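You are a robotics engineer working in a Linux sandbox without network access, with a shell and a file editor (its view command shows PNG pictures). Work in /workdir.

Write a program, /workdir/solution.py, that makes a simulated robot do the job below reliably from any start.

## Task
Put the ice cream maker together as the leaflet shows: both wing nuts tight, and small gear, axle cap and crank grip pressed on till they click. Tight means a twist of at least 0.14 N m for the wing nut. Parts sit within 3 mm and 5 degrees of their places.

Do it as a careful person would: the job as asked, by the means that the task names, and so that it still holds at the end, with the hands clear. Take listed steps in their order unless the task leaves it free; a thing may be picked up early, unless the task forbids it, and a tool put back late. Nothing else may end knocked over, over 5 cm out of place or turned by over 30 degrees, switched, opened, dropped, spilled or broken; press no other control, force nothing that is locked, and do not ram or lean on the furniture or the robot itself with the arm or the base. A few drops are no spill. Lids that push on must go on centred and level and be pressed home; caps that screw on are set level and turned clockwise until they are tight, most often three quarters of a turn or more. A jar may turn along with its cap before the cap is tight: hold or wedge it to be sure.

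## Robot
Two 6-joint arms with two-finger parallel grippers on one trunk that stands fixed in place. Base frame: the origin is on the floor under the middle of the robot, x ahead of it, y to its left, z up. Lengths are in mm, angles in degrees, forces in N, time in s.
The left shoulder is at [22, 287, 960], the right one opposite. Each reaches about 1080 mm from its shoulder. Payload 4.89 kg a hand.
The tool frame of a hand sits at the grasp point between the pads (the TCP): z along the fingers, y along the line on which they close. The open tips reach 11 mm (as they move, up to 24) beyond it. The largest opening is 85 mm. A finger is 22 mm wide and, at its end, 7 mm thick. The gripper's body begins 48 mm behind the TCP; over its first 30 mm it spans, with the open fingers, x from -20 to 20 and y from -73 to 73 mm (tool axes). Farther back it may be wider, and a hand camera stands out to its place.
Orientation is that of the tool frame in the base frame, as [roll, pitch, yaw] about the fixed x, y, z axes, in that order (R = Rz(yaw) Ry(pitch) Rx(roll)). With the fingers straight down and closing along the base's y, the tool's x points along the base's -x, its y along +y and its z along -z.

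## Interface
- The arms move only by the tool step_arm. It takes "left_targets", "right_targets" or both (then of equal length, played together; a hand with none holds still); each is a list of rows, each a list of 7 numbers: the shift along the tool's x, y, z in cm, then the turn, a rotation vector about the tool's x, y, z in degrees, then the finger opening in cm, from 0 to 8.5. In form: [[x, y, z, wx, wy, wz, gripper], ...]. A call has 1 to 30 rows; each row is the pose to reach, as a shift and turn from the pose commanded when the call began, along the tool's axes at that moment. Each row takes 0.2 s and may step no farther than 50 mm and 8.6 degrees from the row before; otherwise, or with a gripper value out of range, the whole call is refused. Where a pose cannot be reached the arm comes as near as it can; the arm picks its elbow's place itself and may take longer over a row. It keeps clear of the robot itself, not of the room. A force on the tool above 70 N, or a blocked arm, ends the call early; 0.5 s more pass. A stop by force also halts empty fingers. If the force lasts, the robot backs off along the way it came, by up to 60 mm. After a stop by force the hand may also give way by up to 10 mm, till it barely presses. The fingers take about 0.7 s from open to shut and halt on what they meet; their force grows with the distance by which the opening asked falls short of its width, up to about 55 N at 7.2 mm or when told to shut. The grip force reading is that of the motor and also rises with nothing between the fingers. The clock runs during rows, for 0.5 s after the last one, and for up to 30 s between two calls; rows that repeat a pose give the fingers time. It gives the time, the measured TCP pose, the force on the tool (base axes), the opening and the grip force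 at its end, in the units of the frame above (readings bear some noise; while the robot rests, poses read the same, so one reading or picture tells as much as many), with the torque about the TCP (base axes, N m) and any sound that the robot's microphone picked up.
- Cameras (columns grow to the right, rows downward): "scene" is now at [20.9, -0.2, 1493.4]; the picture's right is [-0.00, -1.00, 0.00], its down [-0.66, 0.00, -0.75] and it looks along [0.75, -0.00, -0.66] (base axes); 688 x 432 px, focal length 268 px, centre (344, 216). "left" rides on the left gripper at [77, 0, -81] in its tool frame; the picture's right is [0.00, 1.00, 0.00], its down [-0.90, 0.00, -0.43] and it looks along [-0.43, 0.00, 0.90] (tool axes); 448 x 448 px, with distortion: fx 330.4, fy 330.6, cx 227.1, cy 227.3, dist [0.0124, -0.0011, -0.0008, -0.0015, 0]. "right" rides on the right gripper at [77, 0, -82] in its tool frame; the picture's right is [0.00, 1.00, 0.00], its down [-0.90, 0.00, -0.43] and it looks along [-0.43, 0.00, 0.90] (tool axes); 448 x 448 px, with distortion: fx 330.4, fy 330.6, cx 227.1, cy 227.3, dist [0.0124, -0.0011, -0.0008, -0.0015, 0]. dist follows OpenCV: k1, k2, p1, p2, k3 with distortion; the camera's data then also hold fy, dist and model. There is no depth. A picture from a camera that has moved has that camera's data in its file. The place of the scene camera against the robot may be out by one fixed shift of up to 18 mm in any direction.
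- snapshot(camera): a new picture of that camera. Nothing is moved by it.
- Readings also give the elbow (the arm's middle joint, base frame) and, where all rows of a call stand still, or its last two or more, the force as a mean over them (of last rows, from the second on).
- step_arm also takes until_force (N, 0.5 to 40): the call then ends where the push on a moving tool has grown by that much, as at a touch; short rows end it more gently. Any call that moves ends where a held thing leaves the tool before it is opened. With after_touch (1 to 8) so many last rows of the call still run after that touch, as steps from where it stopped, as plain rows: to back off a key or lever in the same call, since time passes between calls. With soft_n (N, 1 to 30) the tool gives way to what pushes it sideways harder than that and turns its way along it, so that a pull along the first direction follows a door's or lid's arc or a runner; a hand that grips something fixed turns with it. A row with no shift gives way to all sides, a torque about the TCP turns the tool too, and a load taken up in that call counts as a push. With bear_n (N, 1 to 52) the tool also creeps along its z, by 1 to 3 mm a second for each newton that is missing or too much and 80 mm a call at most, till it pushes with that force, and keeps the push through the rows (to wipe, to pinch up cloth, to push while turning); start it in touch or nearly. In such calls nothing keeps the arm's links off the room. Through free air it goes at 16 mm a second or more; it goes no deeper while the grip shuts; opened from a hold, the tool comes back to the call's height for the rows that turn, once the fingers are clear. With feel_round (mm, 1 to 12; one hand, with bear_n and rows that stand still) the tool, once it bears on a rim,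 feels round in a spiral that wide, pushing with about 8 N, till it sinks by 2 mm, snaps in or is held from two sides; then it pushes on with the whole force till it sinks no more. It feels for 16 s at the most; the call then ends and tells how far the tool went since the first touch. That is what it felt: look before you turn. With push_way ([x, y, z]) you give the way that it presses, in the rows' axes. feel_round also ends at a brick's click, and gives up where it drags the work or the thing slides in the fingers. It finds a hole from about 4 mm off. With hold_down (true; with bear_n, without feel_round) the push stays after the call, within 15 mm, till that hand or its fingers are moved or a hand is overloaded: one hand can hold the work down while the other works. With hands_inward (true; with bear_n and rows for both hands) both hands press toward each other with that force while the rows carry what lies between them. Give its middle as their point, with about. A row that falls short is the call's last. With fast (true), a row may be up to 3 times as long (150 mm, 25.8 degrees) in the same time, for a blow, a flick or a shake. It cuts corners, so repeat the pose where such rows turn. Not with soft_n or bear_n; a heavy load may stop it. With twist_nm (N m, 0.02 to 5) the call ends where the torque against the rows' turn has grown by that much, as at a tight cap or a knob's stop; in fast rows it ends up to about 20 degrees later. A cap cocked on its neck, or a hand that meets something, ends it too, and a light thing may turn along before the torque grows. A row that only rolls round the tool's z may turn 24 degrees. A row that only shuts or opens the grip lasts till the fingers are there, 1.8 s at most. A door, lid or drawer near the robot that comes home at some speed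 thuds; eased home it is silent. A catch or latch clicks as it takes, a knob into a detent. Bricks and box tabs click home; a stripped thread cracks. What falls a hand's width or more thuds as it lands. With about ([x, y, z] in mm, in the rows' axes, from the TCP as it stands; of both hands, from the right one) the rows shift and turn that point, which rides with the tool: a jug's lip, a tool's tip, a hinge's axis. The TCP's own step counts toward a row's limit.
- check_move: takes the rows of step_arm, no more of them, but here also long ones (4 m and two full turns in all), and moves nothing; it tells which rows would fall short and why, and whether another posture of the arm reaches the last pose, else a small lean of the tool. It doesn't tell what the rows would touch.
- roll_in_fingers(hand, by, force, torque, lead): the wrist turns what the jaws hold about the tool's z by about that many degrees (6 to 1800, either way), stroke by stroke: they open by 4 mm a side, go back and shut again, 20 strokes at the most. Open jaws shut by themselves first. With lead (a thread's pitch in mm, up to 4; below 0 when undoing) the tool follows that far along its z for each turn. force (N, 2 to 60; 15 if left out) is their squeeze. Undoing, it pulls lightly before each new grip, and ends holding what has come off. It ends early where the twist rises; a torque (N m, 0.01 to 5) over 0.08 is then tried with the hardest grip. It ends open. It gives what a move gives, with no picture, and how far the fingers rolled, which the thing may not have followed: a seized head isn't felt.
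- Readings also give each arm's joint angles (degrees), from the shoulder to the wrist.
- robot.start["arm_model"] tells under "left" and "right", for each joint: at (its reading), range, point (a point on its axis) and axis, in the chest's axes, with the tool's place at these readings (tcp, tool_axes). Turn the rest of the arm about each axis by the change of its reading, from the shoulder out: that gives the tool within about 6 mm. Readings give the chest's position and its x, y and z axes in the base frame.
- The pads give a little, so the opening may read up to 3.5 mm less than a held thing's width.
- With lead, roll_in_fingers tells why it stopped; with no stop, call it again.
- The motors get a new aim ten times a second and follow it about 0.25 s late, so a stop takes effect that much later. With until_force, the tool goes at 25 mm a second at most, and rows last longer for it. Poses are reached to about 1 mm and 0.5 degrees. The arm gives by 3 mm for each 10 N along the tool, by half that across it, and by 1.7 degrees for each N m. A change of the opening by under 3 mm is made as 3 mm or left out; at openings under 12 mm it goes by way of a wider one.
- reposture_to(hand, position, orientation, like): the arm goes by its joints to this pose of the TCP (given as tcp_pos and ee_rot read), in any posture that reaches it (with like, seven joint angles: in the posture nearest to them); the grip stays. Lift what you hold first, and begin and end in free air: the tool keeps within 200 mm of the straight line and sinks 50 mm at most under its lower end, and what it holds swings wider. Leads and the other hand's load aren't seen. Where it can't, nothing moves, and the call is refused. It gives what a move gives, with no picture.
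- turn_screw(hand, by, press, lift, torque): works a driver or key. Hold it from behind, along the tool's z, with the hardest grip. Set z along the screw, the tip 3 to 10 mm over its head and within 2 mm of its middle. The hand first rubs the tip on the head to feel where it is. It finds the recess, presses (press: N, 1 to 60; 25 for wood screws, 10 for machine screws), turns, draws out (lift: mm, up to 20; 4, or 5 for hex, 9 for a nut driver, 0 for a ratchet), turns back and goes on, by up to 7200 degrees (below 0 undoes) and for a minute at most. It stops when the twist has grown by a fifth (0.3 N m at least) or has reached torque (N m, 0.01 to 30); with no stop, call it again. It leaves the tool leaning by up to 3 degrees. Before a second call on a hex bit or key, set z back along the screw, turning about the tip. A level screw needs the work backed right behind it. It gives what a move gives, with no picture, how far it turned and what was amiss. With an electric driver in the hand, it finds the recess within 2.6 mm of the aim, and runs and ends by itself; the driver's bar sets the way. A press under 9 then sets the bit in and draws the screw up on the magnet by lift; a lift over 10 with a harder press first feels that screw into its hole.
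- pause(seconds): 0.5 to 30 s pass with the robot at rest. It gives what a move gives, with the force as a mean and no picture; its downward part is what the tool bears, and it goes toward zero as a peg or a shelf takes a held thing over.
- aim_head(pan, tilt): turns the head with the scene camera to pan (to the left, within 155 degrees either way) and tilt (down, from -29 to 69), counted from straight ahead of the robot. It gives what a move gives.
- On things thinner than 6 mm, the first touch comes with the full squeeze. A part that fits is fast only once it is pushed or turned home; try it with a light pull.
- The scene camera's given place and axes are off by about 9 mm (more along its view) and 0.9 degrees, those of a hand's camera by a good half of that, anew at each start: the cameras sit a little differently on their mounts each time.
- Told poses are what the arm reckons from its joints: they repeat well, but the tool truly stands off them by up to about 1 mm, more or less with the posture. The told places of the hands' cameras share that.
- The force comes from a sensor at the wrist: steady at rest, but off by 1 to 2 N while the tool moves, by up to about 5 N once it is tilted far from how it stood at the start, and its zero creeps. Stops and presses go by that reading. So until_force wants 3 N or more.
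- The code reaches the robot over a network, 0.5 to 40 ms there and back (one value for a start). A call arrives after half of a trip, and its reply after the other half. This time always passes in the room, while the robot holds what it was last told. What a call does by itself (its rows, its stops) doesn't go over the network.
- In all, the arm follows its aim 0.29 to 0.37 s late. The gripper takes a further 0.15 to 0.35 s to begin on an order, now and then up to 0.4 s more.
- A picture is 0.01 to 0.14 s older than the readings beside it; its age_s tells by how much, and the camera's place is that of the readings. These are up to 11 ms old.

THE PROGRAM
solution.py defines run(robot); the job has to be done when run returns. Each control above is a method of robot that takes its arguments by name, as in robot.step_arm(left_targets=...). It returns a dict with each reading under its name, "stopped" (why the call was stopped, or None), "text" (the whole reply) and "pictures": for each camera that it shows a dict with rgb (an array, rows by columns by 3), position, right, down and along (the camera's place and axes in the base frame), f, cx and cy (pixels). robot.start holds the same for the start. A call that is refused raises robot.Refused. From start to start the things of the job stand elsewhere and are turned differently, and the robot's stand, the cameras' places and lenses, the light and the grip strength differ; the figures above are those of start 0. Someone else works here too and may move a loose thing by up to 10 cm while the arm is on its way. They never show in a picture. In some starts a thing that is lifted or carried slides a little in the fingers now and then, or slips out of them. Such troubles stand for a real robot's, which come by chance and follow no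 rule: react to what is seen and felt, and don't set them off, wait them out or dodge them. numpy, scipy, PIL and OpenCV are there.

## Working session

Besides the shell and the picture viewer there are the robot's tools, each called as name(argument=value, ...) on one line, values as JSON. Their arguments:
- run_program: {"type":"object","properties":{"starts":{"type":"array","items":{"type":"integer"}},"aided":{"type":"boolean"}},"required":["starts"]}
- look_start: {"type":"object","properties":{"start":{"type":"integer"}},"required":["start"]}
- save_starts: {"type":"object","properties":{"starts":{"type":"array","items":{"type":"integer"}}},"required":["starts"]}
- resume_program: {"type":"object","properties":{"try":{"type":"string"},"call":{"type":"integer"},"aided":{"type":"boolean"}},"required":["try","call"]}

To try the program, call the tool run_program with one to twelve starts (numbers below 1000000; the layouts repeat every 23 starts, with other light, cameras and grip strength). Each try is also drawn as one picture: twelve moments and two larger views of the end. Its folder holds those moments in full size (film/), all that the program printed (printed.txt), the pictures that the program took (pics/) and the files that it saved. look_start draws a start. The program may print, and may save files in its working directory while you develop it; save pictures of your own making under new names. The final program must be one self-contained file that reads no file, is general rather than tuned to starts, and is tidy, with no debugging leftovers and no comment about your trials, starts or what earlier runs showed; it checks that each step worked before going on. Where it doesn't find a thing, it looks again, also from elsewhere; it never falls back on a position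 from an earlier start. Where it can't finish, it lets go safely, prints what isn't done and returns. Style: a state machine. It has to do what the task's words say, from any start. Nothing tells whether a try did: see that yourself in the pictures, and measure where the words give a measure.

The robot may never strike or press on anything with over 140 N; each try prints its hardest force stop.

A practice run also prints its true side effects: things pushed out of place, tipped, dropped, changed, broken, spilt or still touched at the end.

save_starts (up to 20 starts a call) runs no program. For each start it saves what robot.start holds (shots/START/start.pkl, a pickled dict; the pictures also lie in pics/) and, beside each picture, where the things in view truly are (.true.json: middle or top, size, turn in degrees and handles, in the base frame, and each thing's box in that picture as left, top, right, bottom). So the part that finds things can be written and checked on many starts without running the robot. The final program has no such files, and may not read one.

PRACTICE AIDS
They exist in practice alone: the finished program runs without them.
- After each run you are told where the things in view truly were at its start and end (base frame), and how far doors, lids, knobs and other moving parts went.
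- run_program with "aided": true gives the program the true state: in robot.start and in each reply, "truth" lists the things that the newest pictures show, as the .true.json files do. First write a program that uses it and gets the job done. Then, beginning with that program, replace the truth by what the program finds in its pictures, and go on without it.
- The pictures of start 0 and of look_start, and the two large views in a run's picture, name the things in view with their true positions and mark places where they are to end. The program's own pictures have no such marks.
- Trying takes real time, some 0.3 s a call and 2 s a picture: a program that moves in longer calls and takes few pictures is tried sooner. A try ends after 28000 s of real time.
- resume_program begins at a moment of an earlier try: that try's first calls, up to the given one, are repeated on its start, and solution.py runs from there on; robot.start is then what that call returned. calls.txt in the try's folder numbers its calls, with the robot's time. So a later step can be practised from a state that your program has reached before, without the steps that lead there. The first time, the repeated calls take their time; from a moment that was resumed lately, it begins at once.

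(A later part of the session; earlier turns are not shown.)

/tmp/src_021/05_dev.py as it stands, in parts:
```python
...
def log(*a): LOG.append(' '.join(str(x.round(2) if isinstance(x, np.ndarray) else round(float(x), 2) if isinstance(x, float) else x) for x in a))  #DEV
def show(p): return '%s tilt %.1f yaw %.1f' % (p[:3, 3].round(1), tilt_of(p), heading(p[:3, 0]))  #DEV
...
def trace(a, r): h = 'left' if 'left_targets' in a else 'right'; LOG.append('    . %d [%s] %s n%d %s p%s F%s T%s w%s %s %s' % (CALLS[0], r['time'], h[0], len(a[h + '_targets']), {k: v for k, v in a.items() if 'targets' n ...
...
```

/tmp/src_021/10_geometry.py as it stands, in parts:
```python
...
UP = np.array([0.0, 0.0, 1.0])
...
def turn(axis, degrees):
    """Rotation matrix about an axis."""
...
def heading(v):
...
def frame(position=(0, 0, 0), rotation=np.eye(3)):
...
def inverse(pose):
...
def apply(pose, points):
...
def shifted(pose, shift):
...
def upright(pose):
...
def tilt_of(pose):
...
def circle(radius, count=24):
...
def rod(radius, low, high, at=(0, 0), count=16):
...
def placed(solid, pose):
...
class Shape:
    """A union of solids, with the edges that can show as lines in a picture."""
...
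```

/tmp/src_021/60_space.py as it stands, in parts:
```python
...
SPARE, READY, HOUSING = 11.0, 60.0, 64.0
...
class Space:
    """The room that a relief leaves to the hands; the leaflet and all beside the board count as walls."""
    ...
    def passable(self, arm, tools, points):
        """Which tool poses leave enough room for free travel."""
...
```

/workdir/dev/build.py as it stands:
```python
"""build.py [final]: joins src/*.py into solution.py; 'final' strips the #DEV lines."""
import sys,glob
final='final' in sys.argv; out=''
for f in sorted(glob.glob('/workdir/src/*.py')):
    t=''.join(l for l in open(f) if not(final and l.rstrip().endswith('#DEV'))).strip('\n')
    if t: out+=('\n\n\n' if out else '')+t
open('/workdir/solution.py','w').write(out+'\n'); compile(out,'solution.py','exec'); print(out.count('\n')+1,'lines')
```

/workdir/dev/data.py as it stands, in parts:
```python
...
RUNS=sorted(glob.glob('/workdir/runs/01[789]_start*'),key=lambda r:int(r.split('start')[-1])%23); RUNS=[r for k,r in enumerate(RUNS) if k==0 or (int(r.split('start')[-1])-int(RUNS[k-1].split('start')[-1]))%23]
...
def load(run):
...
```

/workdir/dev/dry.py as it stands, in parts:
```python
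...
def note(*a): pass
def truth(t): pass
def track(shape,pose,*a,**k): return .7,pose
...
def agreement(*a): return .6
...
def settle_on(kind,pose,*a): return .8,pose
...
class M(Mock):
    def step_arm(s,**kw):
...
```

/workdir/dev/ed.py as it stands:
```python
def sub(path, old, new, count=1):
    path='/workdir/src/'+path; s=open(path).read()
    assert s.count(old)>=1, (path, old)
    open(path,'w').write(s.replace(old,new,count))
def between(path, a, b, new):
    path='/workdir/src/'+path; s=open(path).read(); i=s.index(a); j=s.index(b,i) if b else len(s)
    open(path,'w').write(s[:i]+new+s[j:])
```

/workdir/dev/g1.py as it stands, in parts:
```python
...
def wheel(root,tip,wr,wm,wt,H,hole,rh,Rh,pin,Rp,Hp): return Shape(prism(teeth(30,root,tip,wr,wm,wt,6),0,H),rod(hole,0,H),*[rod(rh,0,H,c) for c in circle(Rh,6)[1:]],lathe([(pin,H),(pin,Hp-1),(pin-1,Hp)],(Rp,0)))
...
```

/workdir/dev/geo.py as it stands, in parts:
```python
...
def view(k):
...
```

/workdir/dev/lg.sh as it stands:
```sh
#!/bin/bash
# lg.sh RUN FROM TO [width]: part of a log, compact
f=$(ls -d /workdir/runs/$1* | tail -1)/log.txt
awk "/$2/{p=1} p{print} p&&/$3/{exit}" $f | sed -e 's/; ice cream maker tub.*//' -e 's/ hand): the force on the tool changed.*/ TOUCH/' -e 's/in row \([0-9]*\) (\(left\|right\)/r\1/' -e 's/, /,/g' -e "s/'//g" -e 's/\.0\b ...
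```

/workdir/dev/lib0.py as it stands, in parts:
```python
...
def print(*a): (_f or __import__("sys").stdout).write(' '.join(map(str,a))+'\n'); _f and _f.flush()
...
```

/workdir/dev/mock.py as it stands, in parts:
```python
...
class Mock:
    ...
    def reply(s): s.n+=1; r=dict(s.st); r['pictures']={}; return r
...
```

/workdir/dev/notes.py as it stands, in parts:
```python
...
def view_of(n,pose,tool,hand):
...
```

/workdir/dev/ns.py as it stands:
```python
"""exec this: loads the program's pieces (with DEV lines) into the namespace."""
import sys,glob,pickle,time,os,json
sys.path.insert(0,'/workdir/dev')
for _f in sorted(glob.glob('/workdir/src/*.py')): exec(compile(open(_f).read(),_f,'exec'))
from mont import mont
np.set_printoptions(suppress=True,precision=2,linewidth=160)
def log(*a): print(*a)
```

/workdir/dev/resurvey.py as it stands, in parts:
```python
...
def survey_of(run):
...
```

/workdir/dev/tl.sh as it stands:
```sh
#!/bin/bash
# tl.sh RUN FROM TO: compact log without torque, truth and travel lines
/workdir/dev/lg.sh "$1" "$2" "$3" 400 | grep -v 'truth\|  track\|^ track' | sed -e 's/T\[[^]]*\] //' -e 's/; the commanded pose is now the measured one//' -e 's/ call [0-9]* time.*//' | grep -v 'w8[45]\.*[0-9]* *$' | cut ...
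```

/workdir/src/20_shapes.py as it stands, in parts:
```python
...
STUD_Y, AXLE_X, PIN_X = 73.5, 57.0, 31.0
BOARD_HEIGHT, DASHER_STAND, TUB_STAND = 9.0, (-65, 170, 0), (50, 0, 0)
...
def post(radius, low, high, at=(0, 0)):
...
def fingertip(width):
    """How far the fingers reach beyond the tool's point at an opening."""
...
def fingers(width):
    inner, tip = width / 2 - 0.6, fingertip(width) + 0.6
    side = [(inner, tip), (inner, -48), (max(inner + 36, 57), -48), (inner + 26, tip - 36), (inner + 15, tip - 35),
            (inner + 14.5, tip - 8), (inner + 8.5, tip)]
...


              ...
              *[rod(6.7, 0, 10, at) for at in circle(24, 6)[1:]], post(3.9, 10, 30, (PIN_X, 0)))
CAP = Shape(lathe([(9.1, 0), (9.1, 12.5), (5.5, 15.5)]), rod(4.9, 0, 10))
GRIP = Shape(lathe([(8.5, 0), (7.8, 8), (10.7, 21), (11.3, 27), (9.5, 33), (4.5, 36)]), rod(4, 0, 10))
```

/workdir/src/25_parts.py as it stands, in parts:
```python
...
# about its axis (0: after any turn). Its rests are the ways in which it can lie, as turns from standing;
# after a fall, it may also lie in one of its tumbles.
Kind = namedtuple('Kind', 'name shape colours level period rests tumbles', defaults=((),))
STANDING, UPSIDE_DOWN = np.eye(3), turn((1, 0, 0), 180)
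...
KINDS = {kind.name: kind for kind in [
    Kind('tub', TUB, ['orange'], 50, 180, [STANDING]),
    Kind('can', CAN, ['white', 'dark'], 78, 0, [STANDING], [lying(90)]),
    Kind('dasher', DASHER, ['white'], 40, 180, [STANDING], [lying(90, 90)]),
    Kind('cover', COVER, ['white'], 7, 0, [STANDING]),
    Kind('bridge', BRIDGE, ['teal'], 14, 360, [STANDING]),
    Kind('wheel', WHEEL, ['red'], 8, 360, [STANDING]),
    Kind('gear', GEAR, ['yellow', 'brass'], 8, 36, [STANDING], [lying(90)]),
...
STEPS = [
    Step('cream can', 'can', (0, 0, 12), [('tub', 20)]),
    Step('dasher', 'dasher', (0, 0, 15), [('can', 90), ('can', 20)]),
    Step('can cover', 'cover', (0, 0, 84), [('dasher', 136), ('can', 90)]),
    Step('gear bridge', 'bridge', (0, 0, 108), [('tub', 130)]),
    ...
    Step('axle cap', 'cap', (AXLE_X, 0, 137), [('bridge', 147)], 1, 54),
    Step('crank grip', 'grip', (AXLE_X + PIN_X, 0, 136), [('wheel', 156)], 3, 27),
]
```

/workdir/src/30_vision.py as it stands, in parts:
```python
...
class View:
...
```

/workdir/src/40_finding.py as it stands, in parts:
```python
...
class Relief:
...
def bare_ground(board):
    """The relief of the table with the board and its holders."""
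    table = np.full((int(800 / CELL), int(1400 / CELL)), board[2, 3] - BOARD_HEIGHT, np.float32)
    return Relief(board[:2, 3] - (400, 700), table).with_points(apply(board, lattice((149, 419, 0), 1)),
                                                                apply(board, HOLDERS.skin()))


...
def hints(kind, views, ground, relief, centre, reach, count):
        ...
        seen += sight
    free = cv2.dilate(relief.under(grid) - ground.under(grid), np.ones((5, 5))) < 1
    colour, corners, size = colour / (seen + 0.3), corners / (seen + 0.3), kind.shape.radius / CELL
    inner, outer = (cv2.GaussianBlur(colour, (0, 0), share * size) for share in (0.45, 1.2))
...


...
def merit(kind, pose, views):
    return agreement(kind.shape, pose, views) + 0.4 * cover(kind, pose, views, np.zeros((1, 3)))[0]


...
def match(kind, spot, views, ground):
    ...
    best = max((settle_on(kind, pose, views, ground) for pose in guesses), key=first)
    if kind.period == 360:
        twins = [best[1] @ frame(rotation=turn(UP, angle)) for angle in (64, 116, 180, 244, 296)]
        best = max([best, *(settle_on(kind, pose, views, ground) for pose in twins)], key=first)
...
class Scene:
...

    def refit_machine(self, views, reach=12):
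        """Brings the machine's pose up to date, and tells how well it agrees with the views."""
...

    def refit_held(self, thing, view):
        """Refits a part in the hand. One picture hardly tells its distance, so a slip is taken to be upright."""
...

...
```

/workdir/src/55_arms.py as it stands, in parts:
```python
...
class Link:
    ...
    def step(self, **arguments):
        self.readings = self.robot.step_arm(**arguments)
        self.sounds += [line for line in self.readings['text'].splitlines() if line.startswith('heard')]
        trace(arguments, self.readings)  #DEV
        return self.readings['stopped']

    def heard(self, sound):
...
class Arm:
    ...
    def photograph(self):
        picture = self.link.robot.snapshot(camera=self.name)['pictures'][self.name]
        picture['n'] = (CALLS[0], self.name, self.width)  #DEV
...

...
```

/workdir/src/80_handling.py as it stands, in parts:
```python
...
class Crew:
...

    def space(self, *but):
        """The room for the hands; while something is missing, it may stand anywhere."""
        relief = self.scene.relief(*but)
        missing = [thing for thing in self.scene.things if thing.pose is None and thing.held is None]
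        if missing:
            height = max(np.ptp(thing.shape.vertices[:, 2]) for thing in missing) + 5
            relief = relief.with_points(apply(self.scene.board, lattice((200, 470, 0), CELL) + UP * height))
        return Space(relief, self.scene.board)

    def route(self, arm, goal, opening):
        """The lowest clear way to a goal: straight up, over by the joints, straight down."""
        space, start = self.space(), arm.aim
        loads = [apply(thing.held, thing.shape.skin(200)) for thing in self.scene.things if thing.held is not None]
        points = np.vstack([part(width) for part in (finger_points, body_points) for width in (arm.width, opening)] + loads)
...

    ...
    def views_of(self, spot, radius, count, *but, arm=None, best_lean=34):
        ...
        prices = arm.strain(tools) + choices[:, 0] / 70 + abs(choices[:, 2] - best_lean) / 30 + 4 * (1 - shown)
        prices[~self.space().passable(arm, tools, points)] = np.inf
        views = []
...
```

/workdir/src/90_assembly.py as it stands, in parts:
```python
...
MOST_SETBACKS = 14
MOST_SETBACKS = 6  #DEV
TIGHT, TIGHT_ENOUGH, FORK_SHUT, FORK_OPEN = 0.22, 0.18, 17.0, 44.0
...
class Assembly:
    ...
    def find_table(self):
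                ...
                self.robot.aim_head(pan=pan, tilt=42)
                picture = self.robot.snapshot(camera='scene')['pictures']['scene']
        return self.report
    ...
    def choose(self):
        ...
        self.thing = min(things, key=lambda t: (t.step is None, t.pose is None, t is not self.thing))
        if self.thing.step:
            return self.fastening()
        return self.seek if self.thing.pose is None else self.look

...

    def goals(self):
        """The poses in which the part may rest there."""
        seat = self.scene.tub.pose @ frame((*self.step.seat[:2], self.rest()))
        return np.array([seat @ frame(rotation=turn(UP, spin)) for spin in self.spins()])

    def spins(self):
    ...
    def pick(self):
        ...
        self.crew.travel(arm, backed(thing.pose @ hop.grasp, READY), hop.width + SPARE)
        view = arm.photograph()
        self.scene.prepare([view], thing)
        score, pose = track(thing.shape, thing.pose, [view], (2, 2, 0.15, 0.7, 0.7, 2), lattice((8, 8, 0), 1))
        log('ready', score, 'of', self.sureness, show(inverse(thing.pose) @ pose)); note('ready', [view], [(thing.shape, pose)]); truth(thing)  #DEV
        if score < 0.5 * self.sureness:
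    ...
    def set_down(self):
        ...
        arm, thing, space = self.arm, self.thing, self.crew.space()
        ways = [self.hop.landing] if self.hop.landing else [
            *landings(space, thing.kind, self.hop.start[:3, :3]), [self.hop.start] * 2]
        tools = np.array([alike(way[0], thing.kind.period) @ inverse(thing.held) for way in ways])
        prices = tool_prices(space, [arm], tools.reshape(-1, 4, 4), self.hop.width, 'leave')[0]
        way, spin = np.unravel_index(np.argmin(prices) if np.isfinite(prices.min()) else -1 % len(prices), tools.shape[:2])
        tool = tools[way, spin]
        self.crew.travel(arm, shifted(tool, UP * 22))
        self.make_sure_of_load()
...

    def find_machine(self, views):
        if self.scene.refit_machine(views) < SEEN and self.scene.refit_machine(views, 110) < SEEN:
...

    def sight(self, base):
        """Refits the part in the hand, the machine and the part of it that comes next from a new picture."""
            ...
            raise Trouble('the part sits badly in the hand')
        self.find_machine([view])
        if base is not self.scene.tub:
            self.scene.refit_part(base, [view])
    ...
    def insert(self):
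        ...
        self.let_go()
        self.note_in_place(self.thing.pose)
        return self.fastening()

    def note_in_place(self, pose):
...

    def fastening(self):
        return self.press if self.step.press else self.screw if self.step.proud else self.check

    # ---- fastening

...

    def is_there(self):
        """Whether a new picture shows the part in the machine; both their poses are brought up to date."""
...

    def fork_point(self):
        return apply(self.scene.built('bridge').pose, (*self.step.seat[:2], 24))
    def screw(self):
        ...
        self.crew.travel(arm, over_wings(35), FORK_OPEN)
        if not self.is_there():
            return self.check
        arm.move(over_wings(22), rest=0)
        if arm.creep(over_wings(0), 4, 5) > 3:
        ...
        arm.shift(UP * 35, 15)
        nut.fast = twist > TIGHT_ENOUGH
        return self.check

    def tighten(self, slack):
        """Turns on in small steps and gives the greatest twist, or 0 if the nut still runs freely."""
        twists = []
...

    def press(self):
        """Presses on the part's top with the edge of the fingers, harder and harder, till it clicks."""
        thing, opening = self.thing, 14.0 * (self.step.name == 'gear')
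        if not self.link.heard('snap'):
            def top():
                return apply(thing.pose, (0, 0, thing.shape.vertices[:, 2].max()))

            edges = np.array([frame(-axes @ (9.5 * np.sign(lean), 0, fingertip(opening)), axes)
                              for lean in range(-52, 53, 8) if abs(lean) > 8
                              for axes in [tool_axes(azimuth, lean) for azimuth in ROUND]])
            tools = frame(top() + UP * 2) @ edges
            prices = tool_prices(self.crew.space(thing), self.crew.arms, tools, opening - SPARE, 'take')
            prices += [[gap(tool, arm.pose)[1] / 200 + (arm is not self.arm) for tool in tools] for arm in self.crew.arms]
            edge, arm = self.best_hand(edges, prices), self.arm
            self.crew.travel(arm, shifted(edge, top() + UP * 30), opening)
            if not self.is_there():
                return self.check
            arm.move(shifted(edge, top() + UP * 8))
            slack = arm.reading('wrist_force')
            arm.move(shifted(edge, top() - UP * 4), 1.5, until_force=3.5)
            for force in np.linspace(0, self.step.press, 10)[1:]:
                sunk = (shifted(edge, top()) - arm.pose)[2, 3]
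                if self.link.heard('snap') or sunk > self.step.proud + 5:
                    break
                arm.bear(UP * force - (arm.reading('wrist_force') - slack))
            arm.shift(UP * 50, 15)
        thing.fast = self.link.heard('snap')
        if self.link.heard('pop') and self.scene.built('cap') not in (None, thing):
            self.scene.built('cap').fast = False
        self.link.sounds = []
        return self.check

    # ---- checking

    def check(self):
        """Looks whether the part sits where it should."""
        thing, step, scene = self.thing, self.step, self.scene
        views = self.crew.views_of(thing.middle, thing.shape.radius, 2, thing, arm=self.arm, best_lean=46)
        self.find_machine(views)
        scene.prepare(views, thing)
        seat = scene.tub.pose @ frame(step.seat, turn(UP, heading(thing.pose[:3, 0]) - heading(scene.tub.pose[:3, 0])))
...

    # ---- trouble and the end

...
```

View /tmp/n.png

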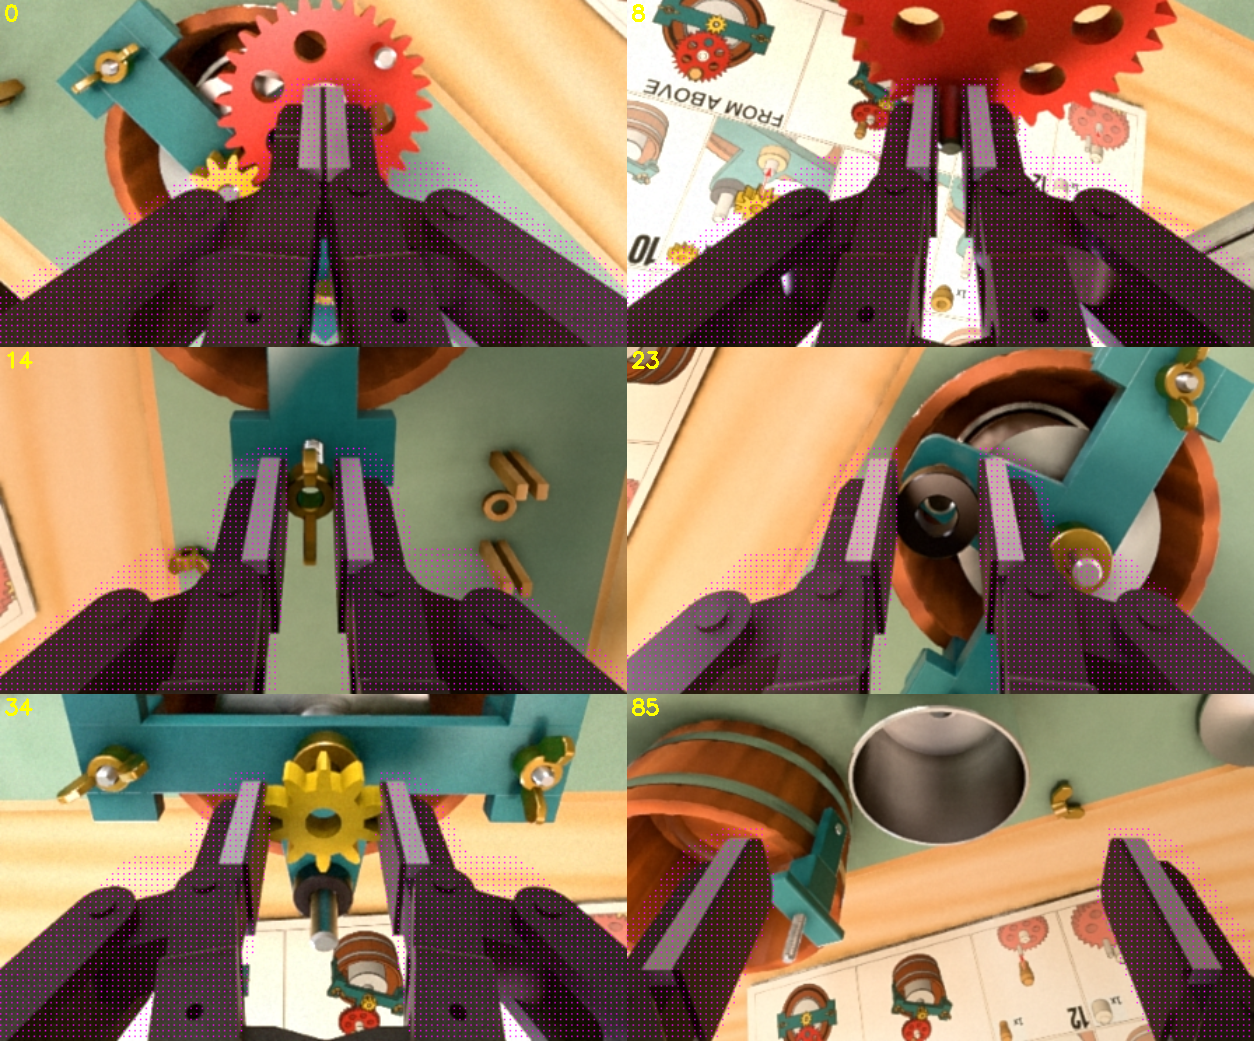

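```bash
cd /workdir && python3 - <<'EOF'
exec(open('dev/ed.py').read())
sub('20_shapes.py','''(max(inner + 36, 57), -48), (inner + 26, tip - 36), (inner + 15, tip - 35),''','''(max(inner + 36, 57), -48), (inner + 26, tip - 42), (inner + 15, tip - 38),''')
# marks
sub('20_shapes.py','''CAP = Shape(''','''# What tells a part from the same one turned half round.
BRIDGE_MARK = Shape(post(4.7, 8.7, 39, (AXLE_X, 0)))
WHEEL_MARK = Shape(post(3.9, 10, 30, (PIN_X, 0)), rod(6.7, 9.9, 10, (-24, 0)))
CAP = Shape(''')
s=open('src/20_shapes.py').read()
a=s.index('# What tells a part'); b=s.index('CAP = Shape(',a); blk=s[a:b]
s=s[:a]+s[b:]+'\n'+blk; open('src/20_shapes.py','w').write(s)
sub('25_parts.py','''# after a fall, it may also lie in one of its tumbles.
Kind = namedtuple('Kind', 'name shape colours level period rests tumbles', defaults=((),))''','''# after a fall, it may also lie in one of its tumbles. A mark shows which way round it is.
Kind = namedtuple('Kind', 'name shape colours level period rests tumbles mark', defaults=((), None))''')
sub('25_parts.py',"['teal'], 14, 360, [STANDING]),","['teal'], 14, 360, [STANDING], mark=BRIDGE_MARK),")
sub('25_parts.py',"['red'], 8, 360, [STANDING]),","['red'], 8, 360, [STANDING], mark=WHEEL_MARK),")
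sub('40_finding.py','''    return agreement(kind.shape, pose, views) + 0.4 * cover(kind, pose, views, np.zeros((1, 3)))[0]
''','''    marked = agreement(kind.mark, pose, views) if kind.mark else 0
    return agreement(kind.shape, pose, views) + 0.4 * (cover(kind, pose, views, np.zeros((1, 3)))[0] + marked)
''')
sub('40_finding.py',"    if kind.period == 360:\n        twins","    if kind.mark:\n        twins")
# table edge
sub('40_finding.py','''    """The relief of the table with the board and its holders."""
    table = np.full((int(800 / CELL), int(1400 / CELL)), board[2, 3] - BOARD_HEIGHT, np.float32)
    return Relief(board[:2, 3] - (400, 700), table).with_points(''','''    """The relief of the table with the board and its holders; it begins at the table's near edge."""
    table = np.full((int(590 / CELL), int(1400 / CELL)), board[2, 3] - BOARD_HEIGHT, np.float32)
    return Relief(board[:2, 3] - (190, 700), table).with_points(''')
sub('40_finding.py','''    free = cv2.dilate(relief.under(grid) - ground.under(grid), np.ones((5, 5))) < 1
''','''    free = (cv2.dilate(relief.under(grid) - ground.under(grid), np.ones((5, 5))) < 1) & (x > ground.corner[0] + 4)
''')
between('40_finding.py','    def refit_machine(','    def refit_held(','''    def refit_machine(self, views):
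        """Brings the machine's pose up to date if the views show enough of it; tells whether it is there."""
        old, rigid = self.tub.pose, [self.tub, *filter(None, [self.built('bridge')])]
        shape = Shape(*[placed((t.shape.vertices, t.shape.faces), inverse(old) @ t.pose) for t in rigid])
        self.prepare(views, *rigid)
        if sum(len(view.outline(shape, old, 400)[0]) for view in views) < 50:
            return True
        start = frame((*old[:2, 3], self.board[2, 3]), old[:3, :3])
        for shifts in (lattice((12, 12, 0), 1), lattice((110, 110, 0), 3)):
            score, pose = track(shape, start, views, (2, 2, 0.25, 0.02, 0.02, 2), shifts,
                                spun(start, UP, (-15, -10, -5, 5, 10, 15), start[:3, 3]))
            log('machine', round(score, 2), show(pose)); note('machine', views, [(shape, pose)])  #DEV
            if score > SEEN:
                break
        if score > GLIMPSED:
            self.tub.pose = upright(pose)
            for thing in self.things:
                if thing.step:
                    thing.pose = self.tub.pose @ inverse(old) @ thing.pose
        return score > GLIMPSED

''')
sub('55_arms.py','''        self.readings = self.robot.step_arm(**arguments)
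        self.sounds += [line for line in self.readings['text'].splitlines() if line.startswith('heard')]
        trace(arguments, self.readings)  #DEV
        return self.readings['stopped']
''','''        self.readings = self.listen(self.robot.step_arm(**arguments))
        trace(arguments, self.readings)  #DEV
        return self.readings['stopped']

    def snapshot(self, camera):
        return self.listen(self.robot.snapshot(camera=camera))['pictures'][camera]

    def listen(self, reply):
        self.sounds += [line for line in reply['text'].splitlines() if line.startswith('heard')]
        return reply
''')
sub('55_arms.py',"self.link.robot.snapshot(camera=self.name)['pictures'][self.name]","self.link.snapshot(self.name)")
sub('90_assembly.py',"self.robot.snapshot(camera='scene')['pictures']['scene']","self.link.snapshot('scene')")
between('80_handling.py','    def space(self','    def route(','''    def space(self, *but):
        return Space(self.scene.relief(*but), self.scene.board)

    def airspace(self):
        """The room for free travel; while something is missing, it may stand anywhere."""
        relief = self.scene.relief()
        missing = [thing for thing in self.scene.things if thing.pose is None and thing.held is None]
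        if missing:
            height = max(np.ptp(thing.shape.vertices[:, 2]) for thing in missing) + 5
            relief = relief.with_points(apply(self.scene.board, lattice((200, 470, 0), CELL) + UP * height))
        return Space(relief, self.scene.board)

''')
sub('80_handling.py',"space, start = self.space(), arm.aim","space, start = self.airspace(), arm.aim")
sub('80_handling.py',"prices[~self.space().passable(","prices[~self.airspace().passable(")
EOF
grep -n "bare_ground" -A5 src/40_finding.py | head -12
```

```text
32:def bare_ground(board):
33-    """The relief of the table with the board and its holders; it begins at the table's near edge."""
34-    table = np.full((int(590 / CELL), int(1400 / CELL)), board[2, 3] - BOARD_HEIGHT, np.float32)
35-    return Relief(board[:2, 3] - (190, 700), table).with_points(apply(board, lattice((149, 419, 0), 1)),
36-                                                                apply(board, HOLDERS.skin()))
37-
--
223:        self.board, self.ground = board, bare_ground(board)
224-        self.things = [Thing(kind) for kind in [*KINDS.values(), KINDS['nut']]]
225-        self.tub = self.things[0]
226-
227-    def others(self, *but):
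```

```bash
cd /workdir && dev/lg.sh 025_start122 'peck 11' NOMATCH 170 | grep -v truth | head -20;  grep -c . runs/025_start122/log.txt; dev/tl.sh 025_start117 '== line_up cream' '== pick' 150 | grep -v offer | head -30
```

```text
peck 11 off [1.85 1.33] foot 152.2 gate 147
 . 523 [1068.3] l n9 {uf10} p[893.9,1.1,936.8] F[0.6,0.8,0.2] T[-0.16,-0.02,-0.02] w18 r7 TOUCH
 push [2.38 1.71] foot 152.33
 . 524 [1069.6] l n10 {uf4} p[892.1,2.3,936.7] F[1.5,0.9,0.2] T[-0.17,0.1,-0.04] w18 r4 TOUCH
peck 12 off [0.44 3.04] foot 152.18 gate 147
 . 525 [1071.4] l n9 {uf10} p[892.2,2.2,936.7] F[1.2,0.8,0.6] T[-0.16,0.06,-0.03] w18 r7 TOUCH
 push [0.54 2.94] foot 152.18
!! TROUBLE Trouble(the part finds no way in)
== recover axle cap call 525 time 1071.4
 . 526 [1073.9] l n9 {uf15} p[892.2,2.5,971.4] F[0.7,1,-1.4] T[-0.16,0.01,-0.04] w18 
== set_down axle cap call 526 time 1073.9
 . 527 [1075.9] l n6 p[886.2,1.4,950] F[0.3,0.9,-0.1] T[-0.15,0.01,-0.01] w18 
 . 528 [1078.8] l n12 {uf4} p[887.4,1.9,929.5] F[0.8,1.4,0.6] T[-0.11,0.05,-0.02] w18 r12 TOUCH
 . 529 [1080.1] l n3 {uf7} p[887.5,2,929.2] F[2.5,3.2,6] T[-0.08,-0.06,0.02] w18 
set down [893.3 -1.7 903.6] tilt 1.9 yaw -22.6
 . 530 [1082] l n2 p[887.5,2.1,929.2] F[0.6,0.8,0.2] T[-0.12,0.05,-0.01] w29.3 
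 . 531 [1083.9] l n6 p[872.7,9.1,982.9] F[0.8,0.6,-1] T[-0.11,0.05,-0.03] w29.3 
== choose axle cap call 531 time 1083.9
== look axle cap call 531 time 1083.9
 . 532 [1087.8] l n15 p[559.9,420.3,1029.9] F[0.3,-0.2,-0.3] T[0.04,0.02,0.03] w29.3 
876
== line_up cream can
 . 42 [92] l n5 p[881.1,74.7,978.2] F[-0.4,1.5,-2.7] w5.2 
 . 43 [93.6] l n10 p[851.1,-105.4,1022.2] F[-0.3,2,-1.6] w0 r6 hand): the held thing left the tool 
!! TROUBLE Trouble(the move was cut short: stopped r6 hand): the held thing left the tool)
== recover cream can
 . 44 [95.3] l n2 p[851,-105.9,1022.3] F[0,2.3,-2] w16 
== check cream can
machine 0.4 [ 890.8 -101. 759.1] tilt 0 yaw 0.3 #2
check 0.21 off [ 1.42 -0.76 10.22] tilt 0.71 yaw 104.67 #3
!! TROUBLE Trouble(the part is not in the machine)
== recover cream can
== choose cream can
== seek cream can
found can 0.74 [946. 30.9 798. ] tilt 0 yaw -5.4 roll 0
== look cream can
look 0.6 [947.7 30.4 758.9] tilt 0.1 yaw -7.3 #8
== plan cream can
plan [947.7 30.5 798. ] tilt 0.1 yaw -7.3 roll 0 1.25 left w 4.5 lean 32.1 to None
== pick cream can
```

```bash
cd /workdir && python3 - <<'EOF'
exec(open('dev/ed.py').read())
F='90_assembly.py'
sub(F,'''        if self.thing.step:
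            return self.fastening()
''','''        if self.thing.step:
            return self.check
''')
sub(F,'''    def goals(self):
        """The poses in which the part may rest there."""
        seat = self.scene.tub.pose @ frame((*self.step.seat[:2], self.rest()))
        return np.array([seat @ frame(rotation=turn(UP, spin)) for spin in self.spins()])
''','''    def seat(self):
        """Where the part's foot belongs; the place of the crank grip turns with the wheel."""
        pose = self.scene.tub.pose @ frame(self.step.seat)
        if self.step.name == 'grip':
            pose[:2, 3] = apply(self.scene.built('wheel').pose, (PIN_X, 0, 10))[:2]
        return pose

    def goals(self):
        """The poses in which the part may rest there."""
        return np.array([self.seat() @ frame(UP * self.step.proud, turn(UP, spin)) for spin in self.spins()])
''')
sub(F,'''        ways = [self.hop.landing] if self.hop.landing else [
            *landings(space, thing.kind, self.hop.start[:3, :3]), [self.hop.start] * 2]
        tools = np.array([alike(way[0], thing.kind.period) @ inverse(thing.held) for way in ways])
        prices = tool_prices(space, [arm], tools.reshape(-1, 4, 4), self.hop.width, 'leave')[0]
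        way, spin = np.unravel_index(np.argmin(prices) if np.isfinite(prices.min()) else -1 % len(prices), tools.shape[:2])
        tool = tools[way, spin]
''','''        start, landing = self.hop.start, self.hop.landing
        ways = [landing] if landing else [(start, start), *landings(space, thing.kind, start[:3, :3])]
        tools = np.array([alike(way[0], thing.kind.period) @ inverse(thing.held) for way in ways])
        prices = tool_prices(space, [arm], tools.reshape(-1, 4, 4), self.hop.width, 'leave')[0]
        prices += [(way[0][2, 3] - BOARD_TOP) / 10 for way in ways for _ in tools[0]]
        way, spin = np.unravel_index(np.argmin(prices), tools.shape[:2])
        tool = tools[way, spin]
''')
between(F,'    def find_machine(self','    def sight(self','')
sub(F,'''        self.find_machine([view])
        if base is not self.scene.tub:''','''        self.scene.refit_machine([view])
        if base is not self.scene.tub:''')
sub(F,'''        self.note_in_place(self.thing.pose)
        return self.fastening()
''','''        self.note_in_place(self.thing.pose)
        return self.check
''')
between(F,'    def fastening(self','    # ---- fastening','')
between(F,'    def is_there(self','    def fork_point(','')
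sub(F,'''        if not self.is_there():
            return self.check
        arm.move(over_wings(22), rest=0)''','''        view = arm.photograph()
        self.scene.refit_machine([view])
        self.scene.refit_part(self.scene.built('bridge'), [view])
        arm.move(over_wings(22), rest=0)''')
sub(F,'''        nut.fast = twist > TIGHT_ENOUGH
        return self.check
''','''        nut.fast = twist > TIGHT_ENOUGH
        if not nut.fast:
            raise Trouble('the nut is not tight')
        return self.check
''')
between(F,'    def press(self','    # ---- trouble and the end','''    def press(self):
        """Presses on the part's top with the edge of the fingers, harder and harder, till it clicks."""
        thing, opening = self.thing, 14.0 * (self.step.name == 'gear')
        top = apply(thing.pose, (0, 0, thing.shape.vertices[:, 2].max()))
        edges = [frame(-axes @ (9.5 * np.sign(lean), 0, fingertip(opening)), axes)
                 for lean in range(-52, 53, 8) if abs(lean) > 8 for axes in [tool_axes(way, lean) for way in ROUND]]
        tools = frame(top + UP * 2) @ np.array(edges)
        prices = tool_prices(self.crew.space(thing), self.crew.arms, tools, opening - SPARE, 'take')
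        prices += [[gap(tool, arm.pose)[1] / 200 + (arm is not self.arm) for tool in tools] for arm in self.crew.arms]
        touch, arm = shifted(self.best_hand(edges, prices), top), self.arm
        self.crew.travel(arm, shifted(touch, UP * 30), opening)
        arm.move(shifted(touch, UP * 8))
        slack = arm.reading('wrist_force')
        arm.move(shifted(touch, UP * -4), 1.5, until_force=3.5)
        for force in np.linspace(0, self.step.press, 11)[1:]:
            if self.link.heard('snap') or (touch - arm.pose)[2, 3] > self.step.proud + 5:
                break
            arm.bear(self.thrust() * force - (arm.reading('wrist_force') - slack))
        arm.shift(UP * 50, 15)
        if not self.link.heard('snap'):
            raise Trouble('the part did not click')
        return self.check

    def thrust(self):
        """The way a pressed part pushes back; the grip is pressed toward the axle lest it lever the cap off."""
        if self.step.name != 'grip':
            return UP
        return UP + 0.35 * self.scene.built('wheel').pose[:3, 0]

    # ---- checking

    def heed_sounds(self):
        """A click tells that the part is fast, and a pop that the axle cap is no longer."""
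        if self.step.press and self.link.heard('snap'):
            self.thing.fast = True
        if self.link.heard('pop') and self.step.name == 'grip':
            self.scene.built('cap').fast = False
        self.link.sounds = []

    def find_in_machine(self, views):
        """The agreement and the pose of the part at its seat, where it may also sit high or cocked."""
        shape, seat = self.thing.shape, frame(self.seat()[:3, 3], upright(self.thing.pose)[:3, :3])
        turns = set(np.linspace(-0.5, 0.5, 13)[1:] * (self.thing.kind.period % 360))
        self.scene.prepare(views, self.thing)
        score, pose = track(shape, seat, views, (1, 1, 0.5, 1, 1, 3), lattice((3, 3, 6), 1) + UP * 6,
                            spun(seat, UP, turns, seat[:3, 3]))
        if score < 0.4 and not self.thing.fast:
            angles = np.arange(1, 4) * min(15, 300 / shape.radius)
            cocked = [one for axis in circle(1, 8) for one in spun(seat, (*axis, 0), angles, apply(seat, shape.middle))]
            score, pose = track(shape, pose, views, (1, 1, 1, 1, 1, 3), lattice((6, 6, 6), 1.5) + UP * 6, cocked,
                                (0.1, 0.1))
        return score, pose

    def check(self):
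        """Looks whether the part sits where it should, and has it fastened if it is not fast yet."""
        thing, step = self.thing, self.step
        self.heed_sounds()
        views = self.crew.views_of(thing.middle, thing.shape.radius, 2, thing, arm=self.arm, best_lean=46)
        if not self.scene.refit_machine(views):
            raise Trouble('the machine is not where it was')
        score, pose = self.find_in_machine(views)
        off = (pose - self.seat())[:3, 3]
        log('check', score, 'off', off, 'tilt', tilt_of(pose), 'yaw', heading(pose[:3, 0])); note('check', views, [(thing.shape, pose)]); truth(thing)  #DEV
        if score > SEEN:
            thing.pose = pose
        if thing.fast:
            return self.choose
        if score < SEEN:
            thing.lose(self.seat()[:3, 3])
            raise Trouble('the part is not in the machine')
        if np.hypot(*off[:2]) > 3 or off[2] > step.proud + 2.5 or tilt_of(pose) > 5:
            thing.step, self.sureness = None, score
            self.setbacks += 1
            log('!! TROUBLE out of place')  #DEV
            return self.plan if self.setbacks < MOST_SETBACKS else self.withdraw
        thing.fast = not step.proud
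        return self.choose if thing.fast else self.press if step.press else self.screw

''')
sub('25_parts.py',"[('wheel', 156)], 3, 27)","[('wheel', 156)], 3, 32)")
EOF
python3 dev/build.py && python3 dev/dry.py 18
```

```text
1953 lines
18 time 768.0 calls 418 cpu 32 hops 14 []
```

```bash
cd /workdir && cat > /tmp/a.py <<'EOF'
import sys; sys.argv=['x']
exec(open('/workdir/dev/resurvey.py').read())
L=[]
def log(*a): L.append(a)
for run in ('025_start133','025_start118'):
    V,scene=survey_of(run); L.clear(); scene.search(V,scene.board[:3,3],(230,480)); print([(a[1],a[2]) for a in L if a[0]=='found'])
sys.argv=['x','025_start115']; exec(open('/workdir/dev/notes.py').read())
V,scene=survey_of('025_start115')
for k in (109,115):
    _,tag,views,items=N[k]; vs=[view_of(*v) for v in views]; scene.prepare(vs); p=items[0][2]
    for a in (0,180):
        s,q=settle_on(KINDS['wheel'],p@frame(rotation=turn(UP,a)),vs,scene.ground); print(k,round(s,2),show(q),agreement(WHEEL_MARK,q,vs))
EOF
python3 /tmp/a.py
cat > dev/t_drop.py <<'EOF'
"""t_drop.py SEED N: plans for parts dropped at random places."""
exec(open('/workdir/dev/ns.py').read()); exec(open('/workdir/dev/data.py').read())
cv2.setNumThreads(1)
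class R: start=pickle.load(open('/workdir/shots/0/start.pkl','rb'))
L=Link(R); arms=[Arm(L,h) for h in('left','right')]
def case(seed):
    rng=np.random.default_rng(seed); i,k=int(rng.integers(23)),seed%12
    board,poses=pickle.load(open(RUNS[i]+'/scene.pkl','rb')); scene=Scene(board)
    for t,p in zip(scene.things,poses): t.pose=p
    if scene.tub.pose[0,0]<0: scene.tub.pose=scene.tub.pose@frame(rotation=turn(UP,180))
    for st in STEPS[:k+1]:
        th=[t for t in scene.things if t.kind.name==st.name and not t.step][0]
        if st is not STEPS[k]: th.pose=scene.tub.pose@frame(st.seat); th.step=st
    rel=scene.relief(th); p0=th.middle; th.lose(p0)
    for _ in range(500):
        spot=p0+rng.uniform(0,.8)*(scene.tub.pose[:3,3]-p0)+rng.normal(0,45,3); rests=th.kind.rests
        rot=turn(UP,rng.uniform(0,360))@rests[rng.integers(len(rests))]; pose=resting(th.shape,rot,spot,0)
        h=rel.under(apply(pose,th.skin))
        if np.ptp(h)<1 and h.max()<761 and -180<spot[0]-board[0,3]<205 and abs(spot[1]-board[1,3])<480: break
    th.pose=shifted(pose,UP*h.max()); seat=scene.tub.pose@frame(st.seat)@frame(UP*st.proud)
    goals=alike(seat,0 if st.name=='nut' else th.kind.period); lift=max(HOVER,st.gates[0][1]+8)-st.seat[2]-st.proud+15
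    return i,st,th,scene,goals,lift
if __name__=='__main__':
  for seed in range(int(sys.argv[1]),int(sys.argv[1])+int(sys.argv[2])):
    i,st,th,scene,goals,lift=case(seed); t0=time.time(); hop=plan_hop(Space(scene.relief(th),scene.board),arms,th,goals,lift)
    print(seed,i,st.name,'price %.1f'%hop.price,'w',hop.width,'abs',th.middle.round(),'rel',(th.middle-scene.tub.pose[:3,3])[:2].round(),'tilt %.0f'%tilt_of(th.pose),'%.0fs'%(time.time()-t0),flush=True)
EOF
nohup python3 dev/t_drop.py 0 480 > /tmp/drop0.txt 2>&1 &
sleep 45; cat /tmp/drop0.txt
```

```text
[('wheel', np.float64(1.15)), ('cover', np.float64(1.08)), ('bridge', np.float64(1.0)), ('dasher', np.float64(0.81)), ('tub', np.float64(0.79)), ('can', np.float64(0.78)), ('cap', np.float64(1.0)), ('spacer', np.float64(0.93)), ('nut', np.float64(0.9)), ('bush', np.float64(0.89)), ('grip', np.float64(0.88)), ('gear', np.float64(0.86)), ('nut', np.float64(0.67))]
[('wheel', np.float64(1.16)), ('bridge', np.float64(1.1)), ('cover', np.float64(1.0)), ('tub', np.float64(0.76)), ('can', np.float64(0.7)), ('dasher', np.float64(0.69)), ('cap', np.float64(0.99)), ('grip', np.float64(0.9)), ('spacer', np.float64(0.86)), ('gear', np.float64(0.83)), ('nut', np.float64(0.75)), ('bush', np.float64(0.66)), ('nut', np.float64(0.58))]
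109 0.96 [ 790.1 -203.7  759.5] tilt 0.3 yaw -5.4 0.05422340276269707
109 1.18 [ 790.1 -203.8  759.5] tilt 0.5 yaw 174.5 0.6661474421230551
115 1.21 [ 790.  -204.1  759.1] tilt 0.3 yaw 174.7 0.7238416719516999
115 0.9 [ 790.  -204.   759.1] tilt 0.3 yaw -5.4 0.05301327348823637
0 19 can price 9.4 w 50.0 abs [867. 133. 801.] rel [ 27. 134.] tilt 90 5s
1 10 dasher price 0.9 w 9.6 abs [727. 204. 819.] rel [-112.  103.] tilt 0 0s
2 19 cover price 1.5 w 23.6 abs [787. 192. 770.] rel [-54. 192.] tilt 0 0s
3 18 bridge price 1.6 w 9.4 abs [ 879. -231.  778.] rel [  38. -331.] tilt 0 0s
4 16 nut price 19.8 w 34.0 abs [869.  62. 767.] rel [ 29. 112.] tilt 148 17s
5 15 nut price 15.0 w 34.0 abs [814. 235. 765.] rel [-77. 135.] tilt 121 18s
```

```bash
cd /workdir && sed -i 's/^MOST_SETBACKS = 6  #DEV/MOST_SETBACKS = 8  #DEV/' src/90_assembly.py && python3 dev/build.py
```

```text
1953 lines
```

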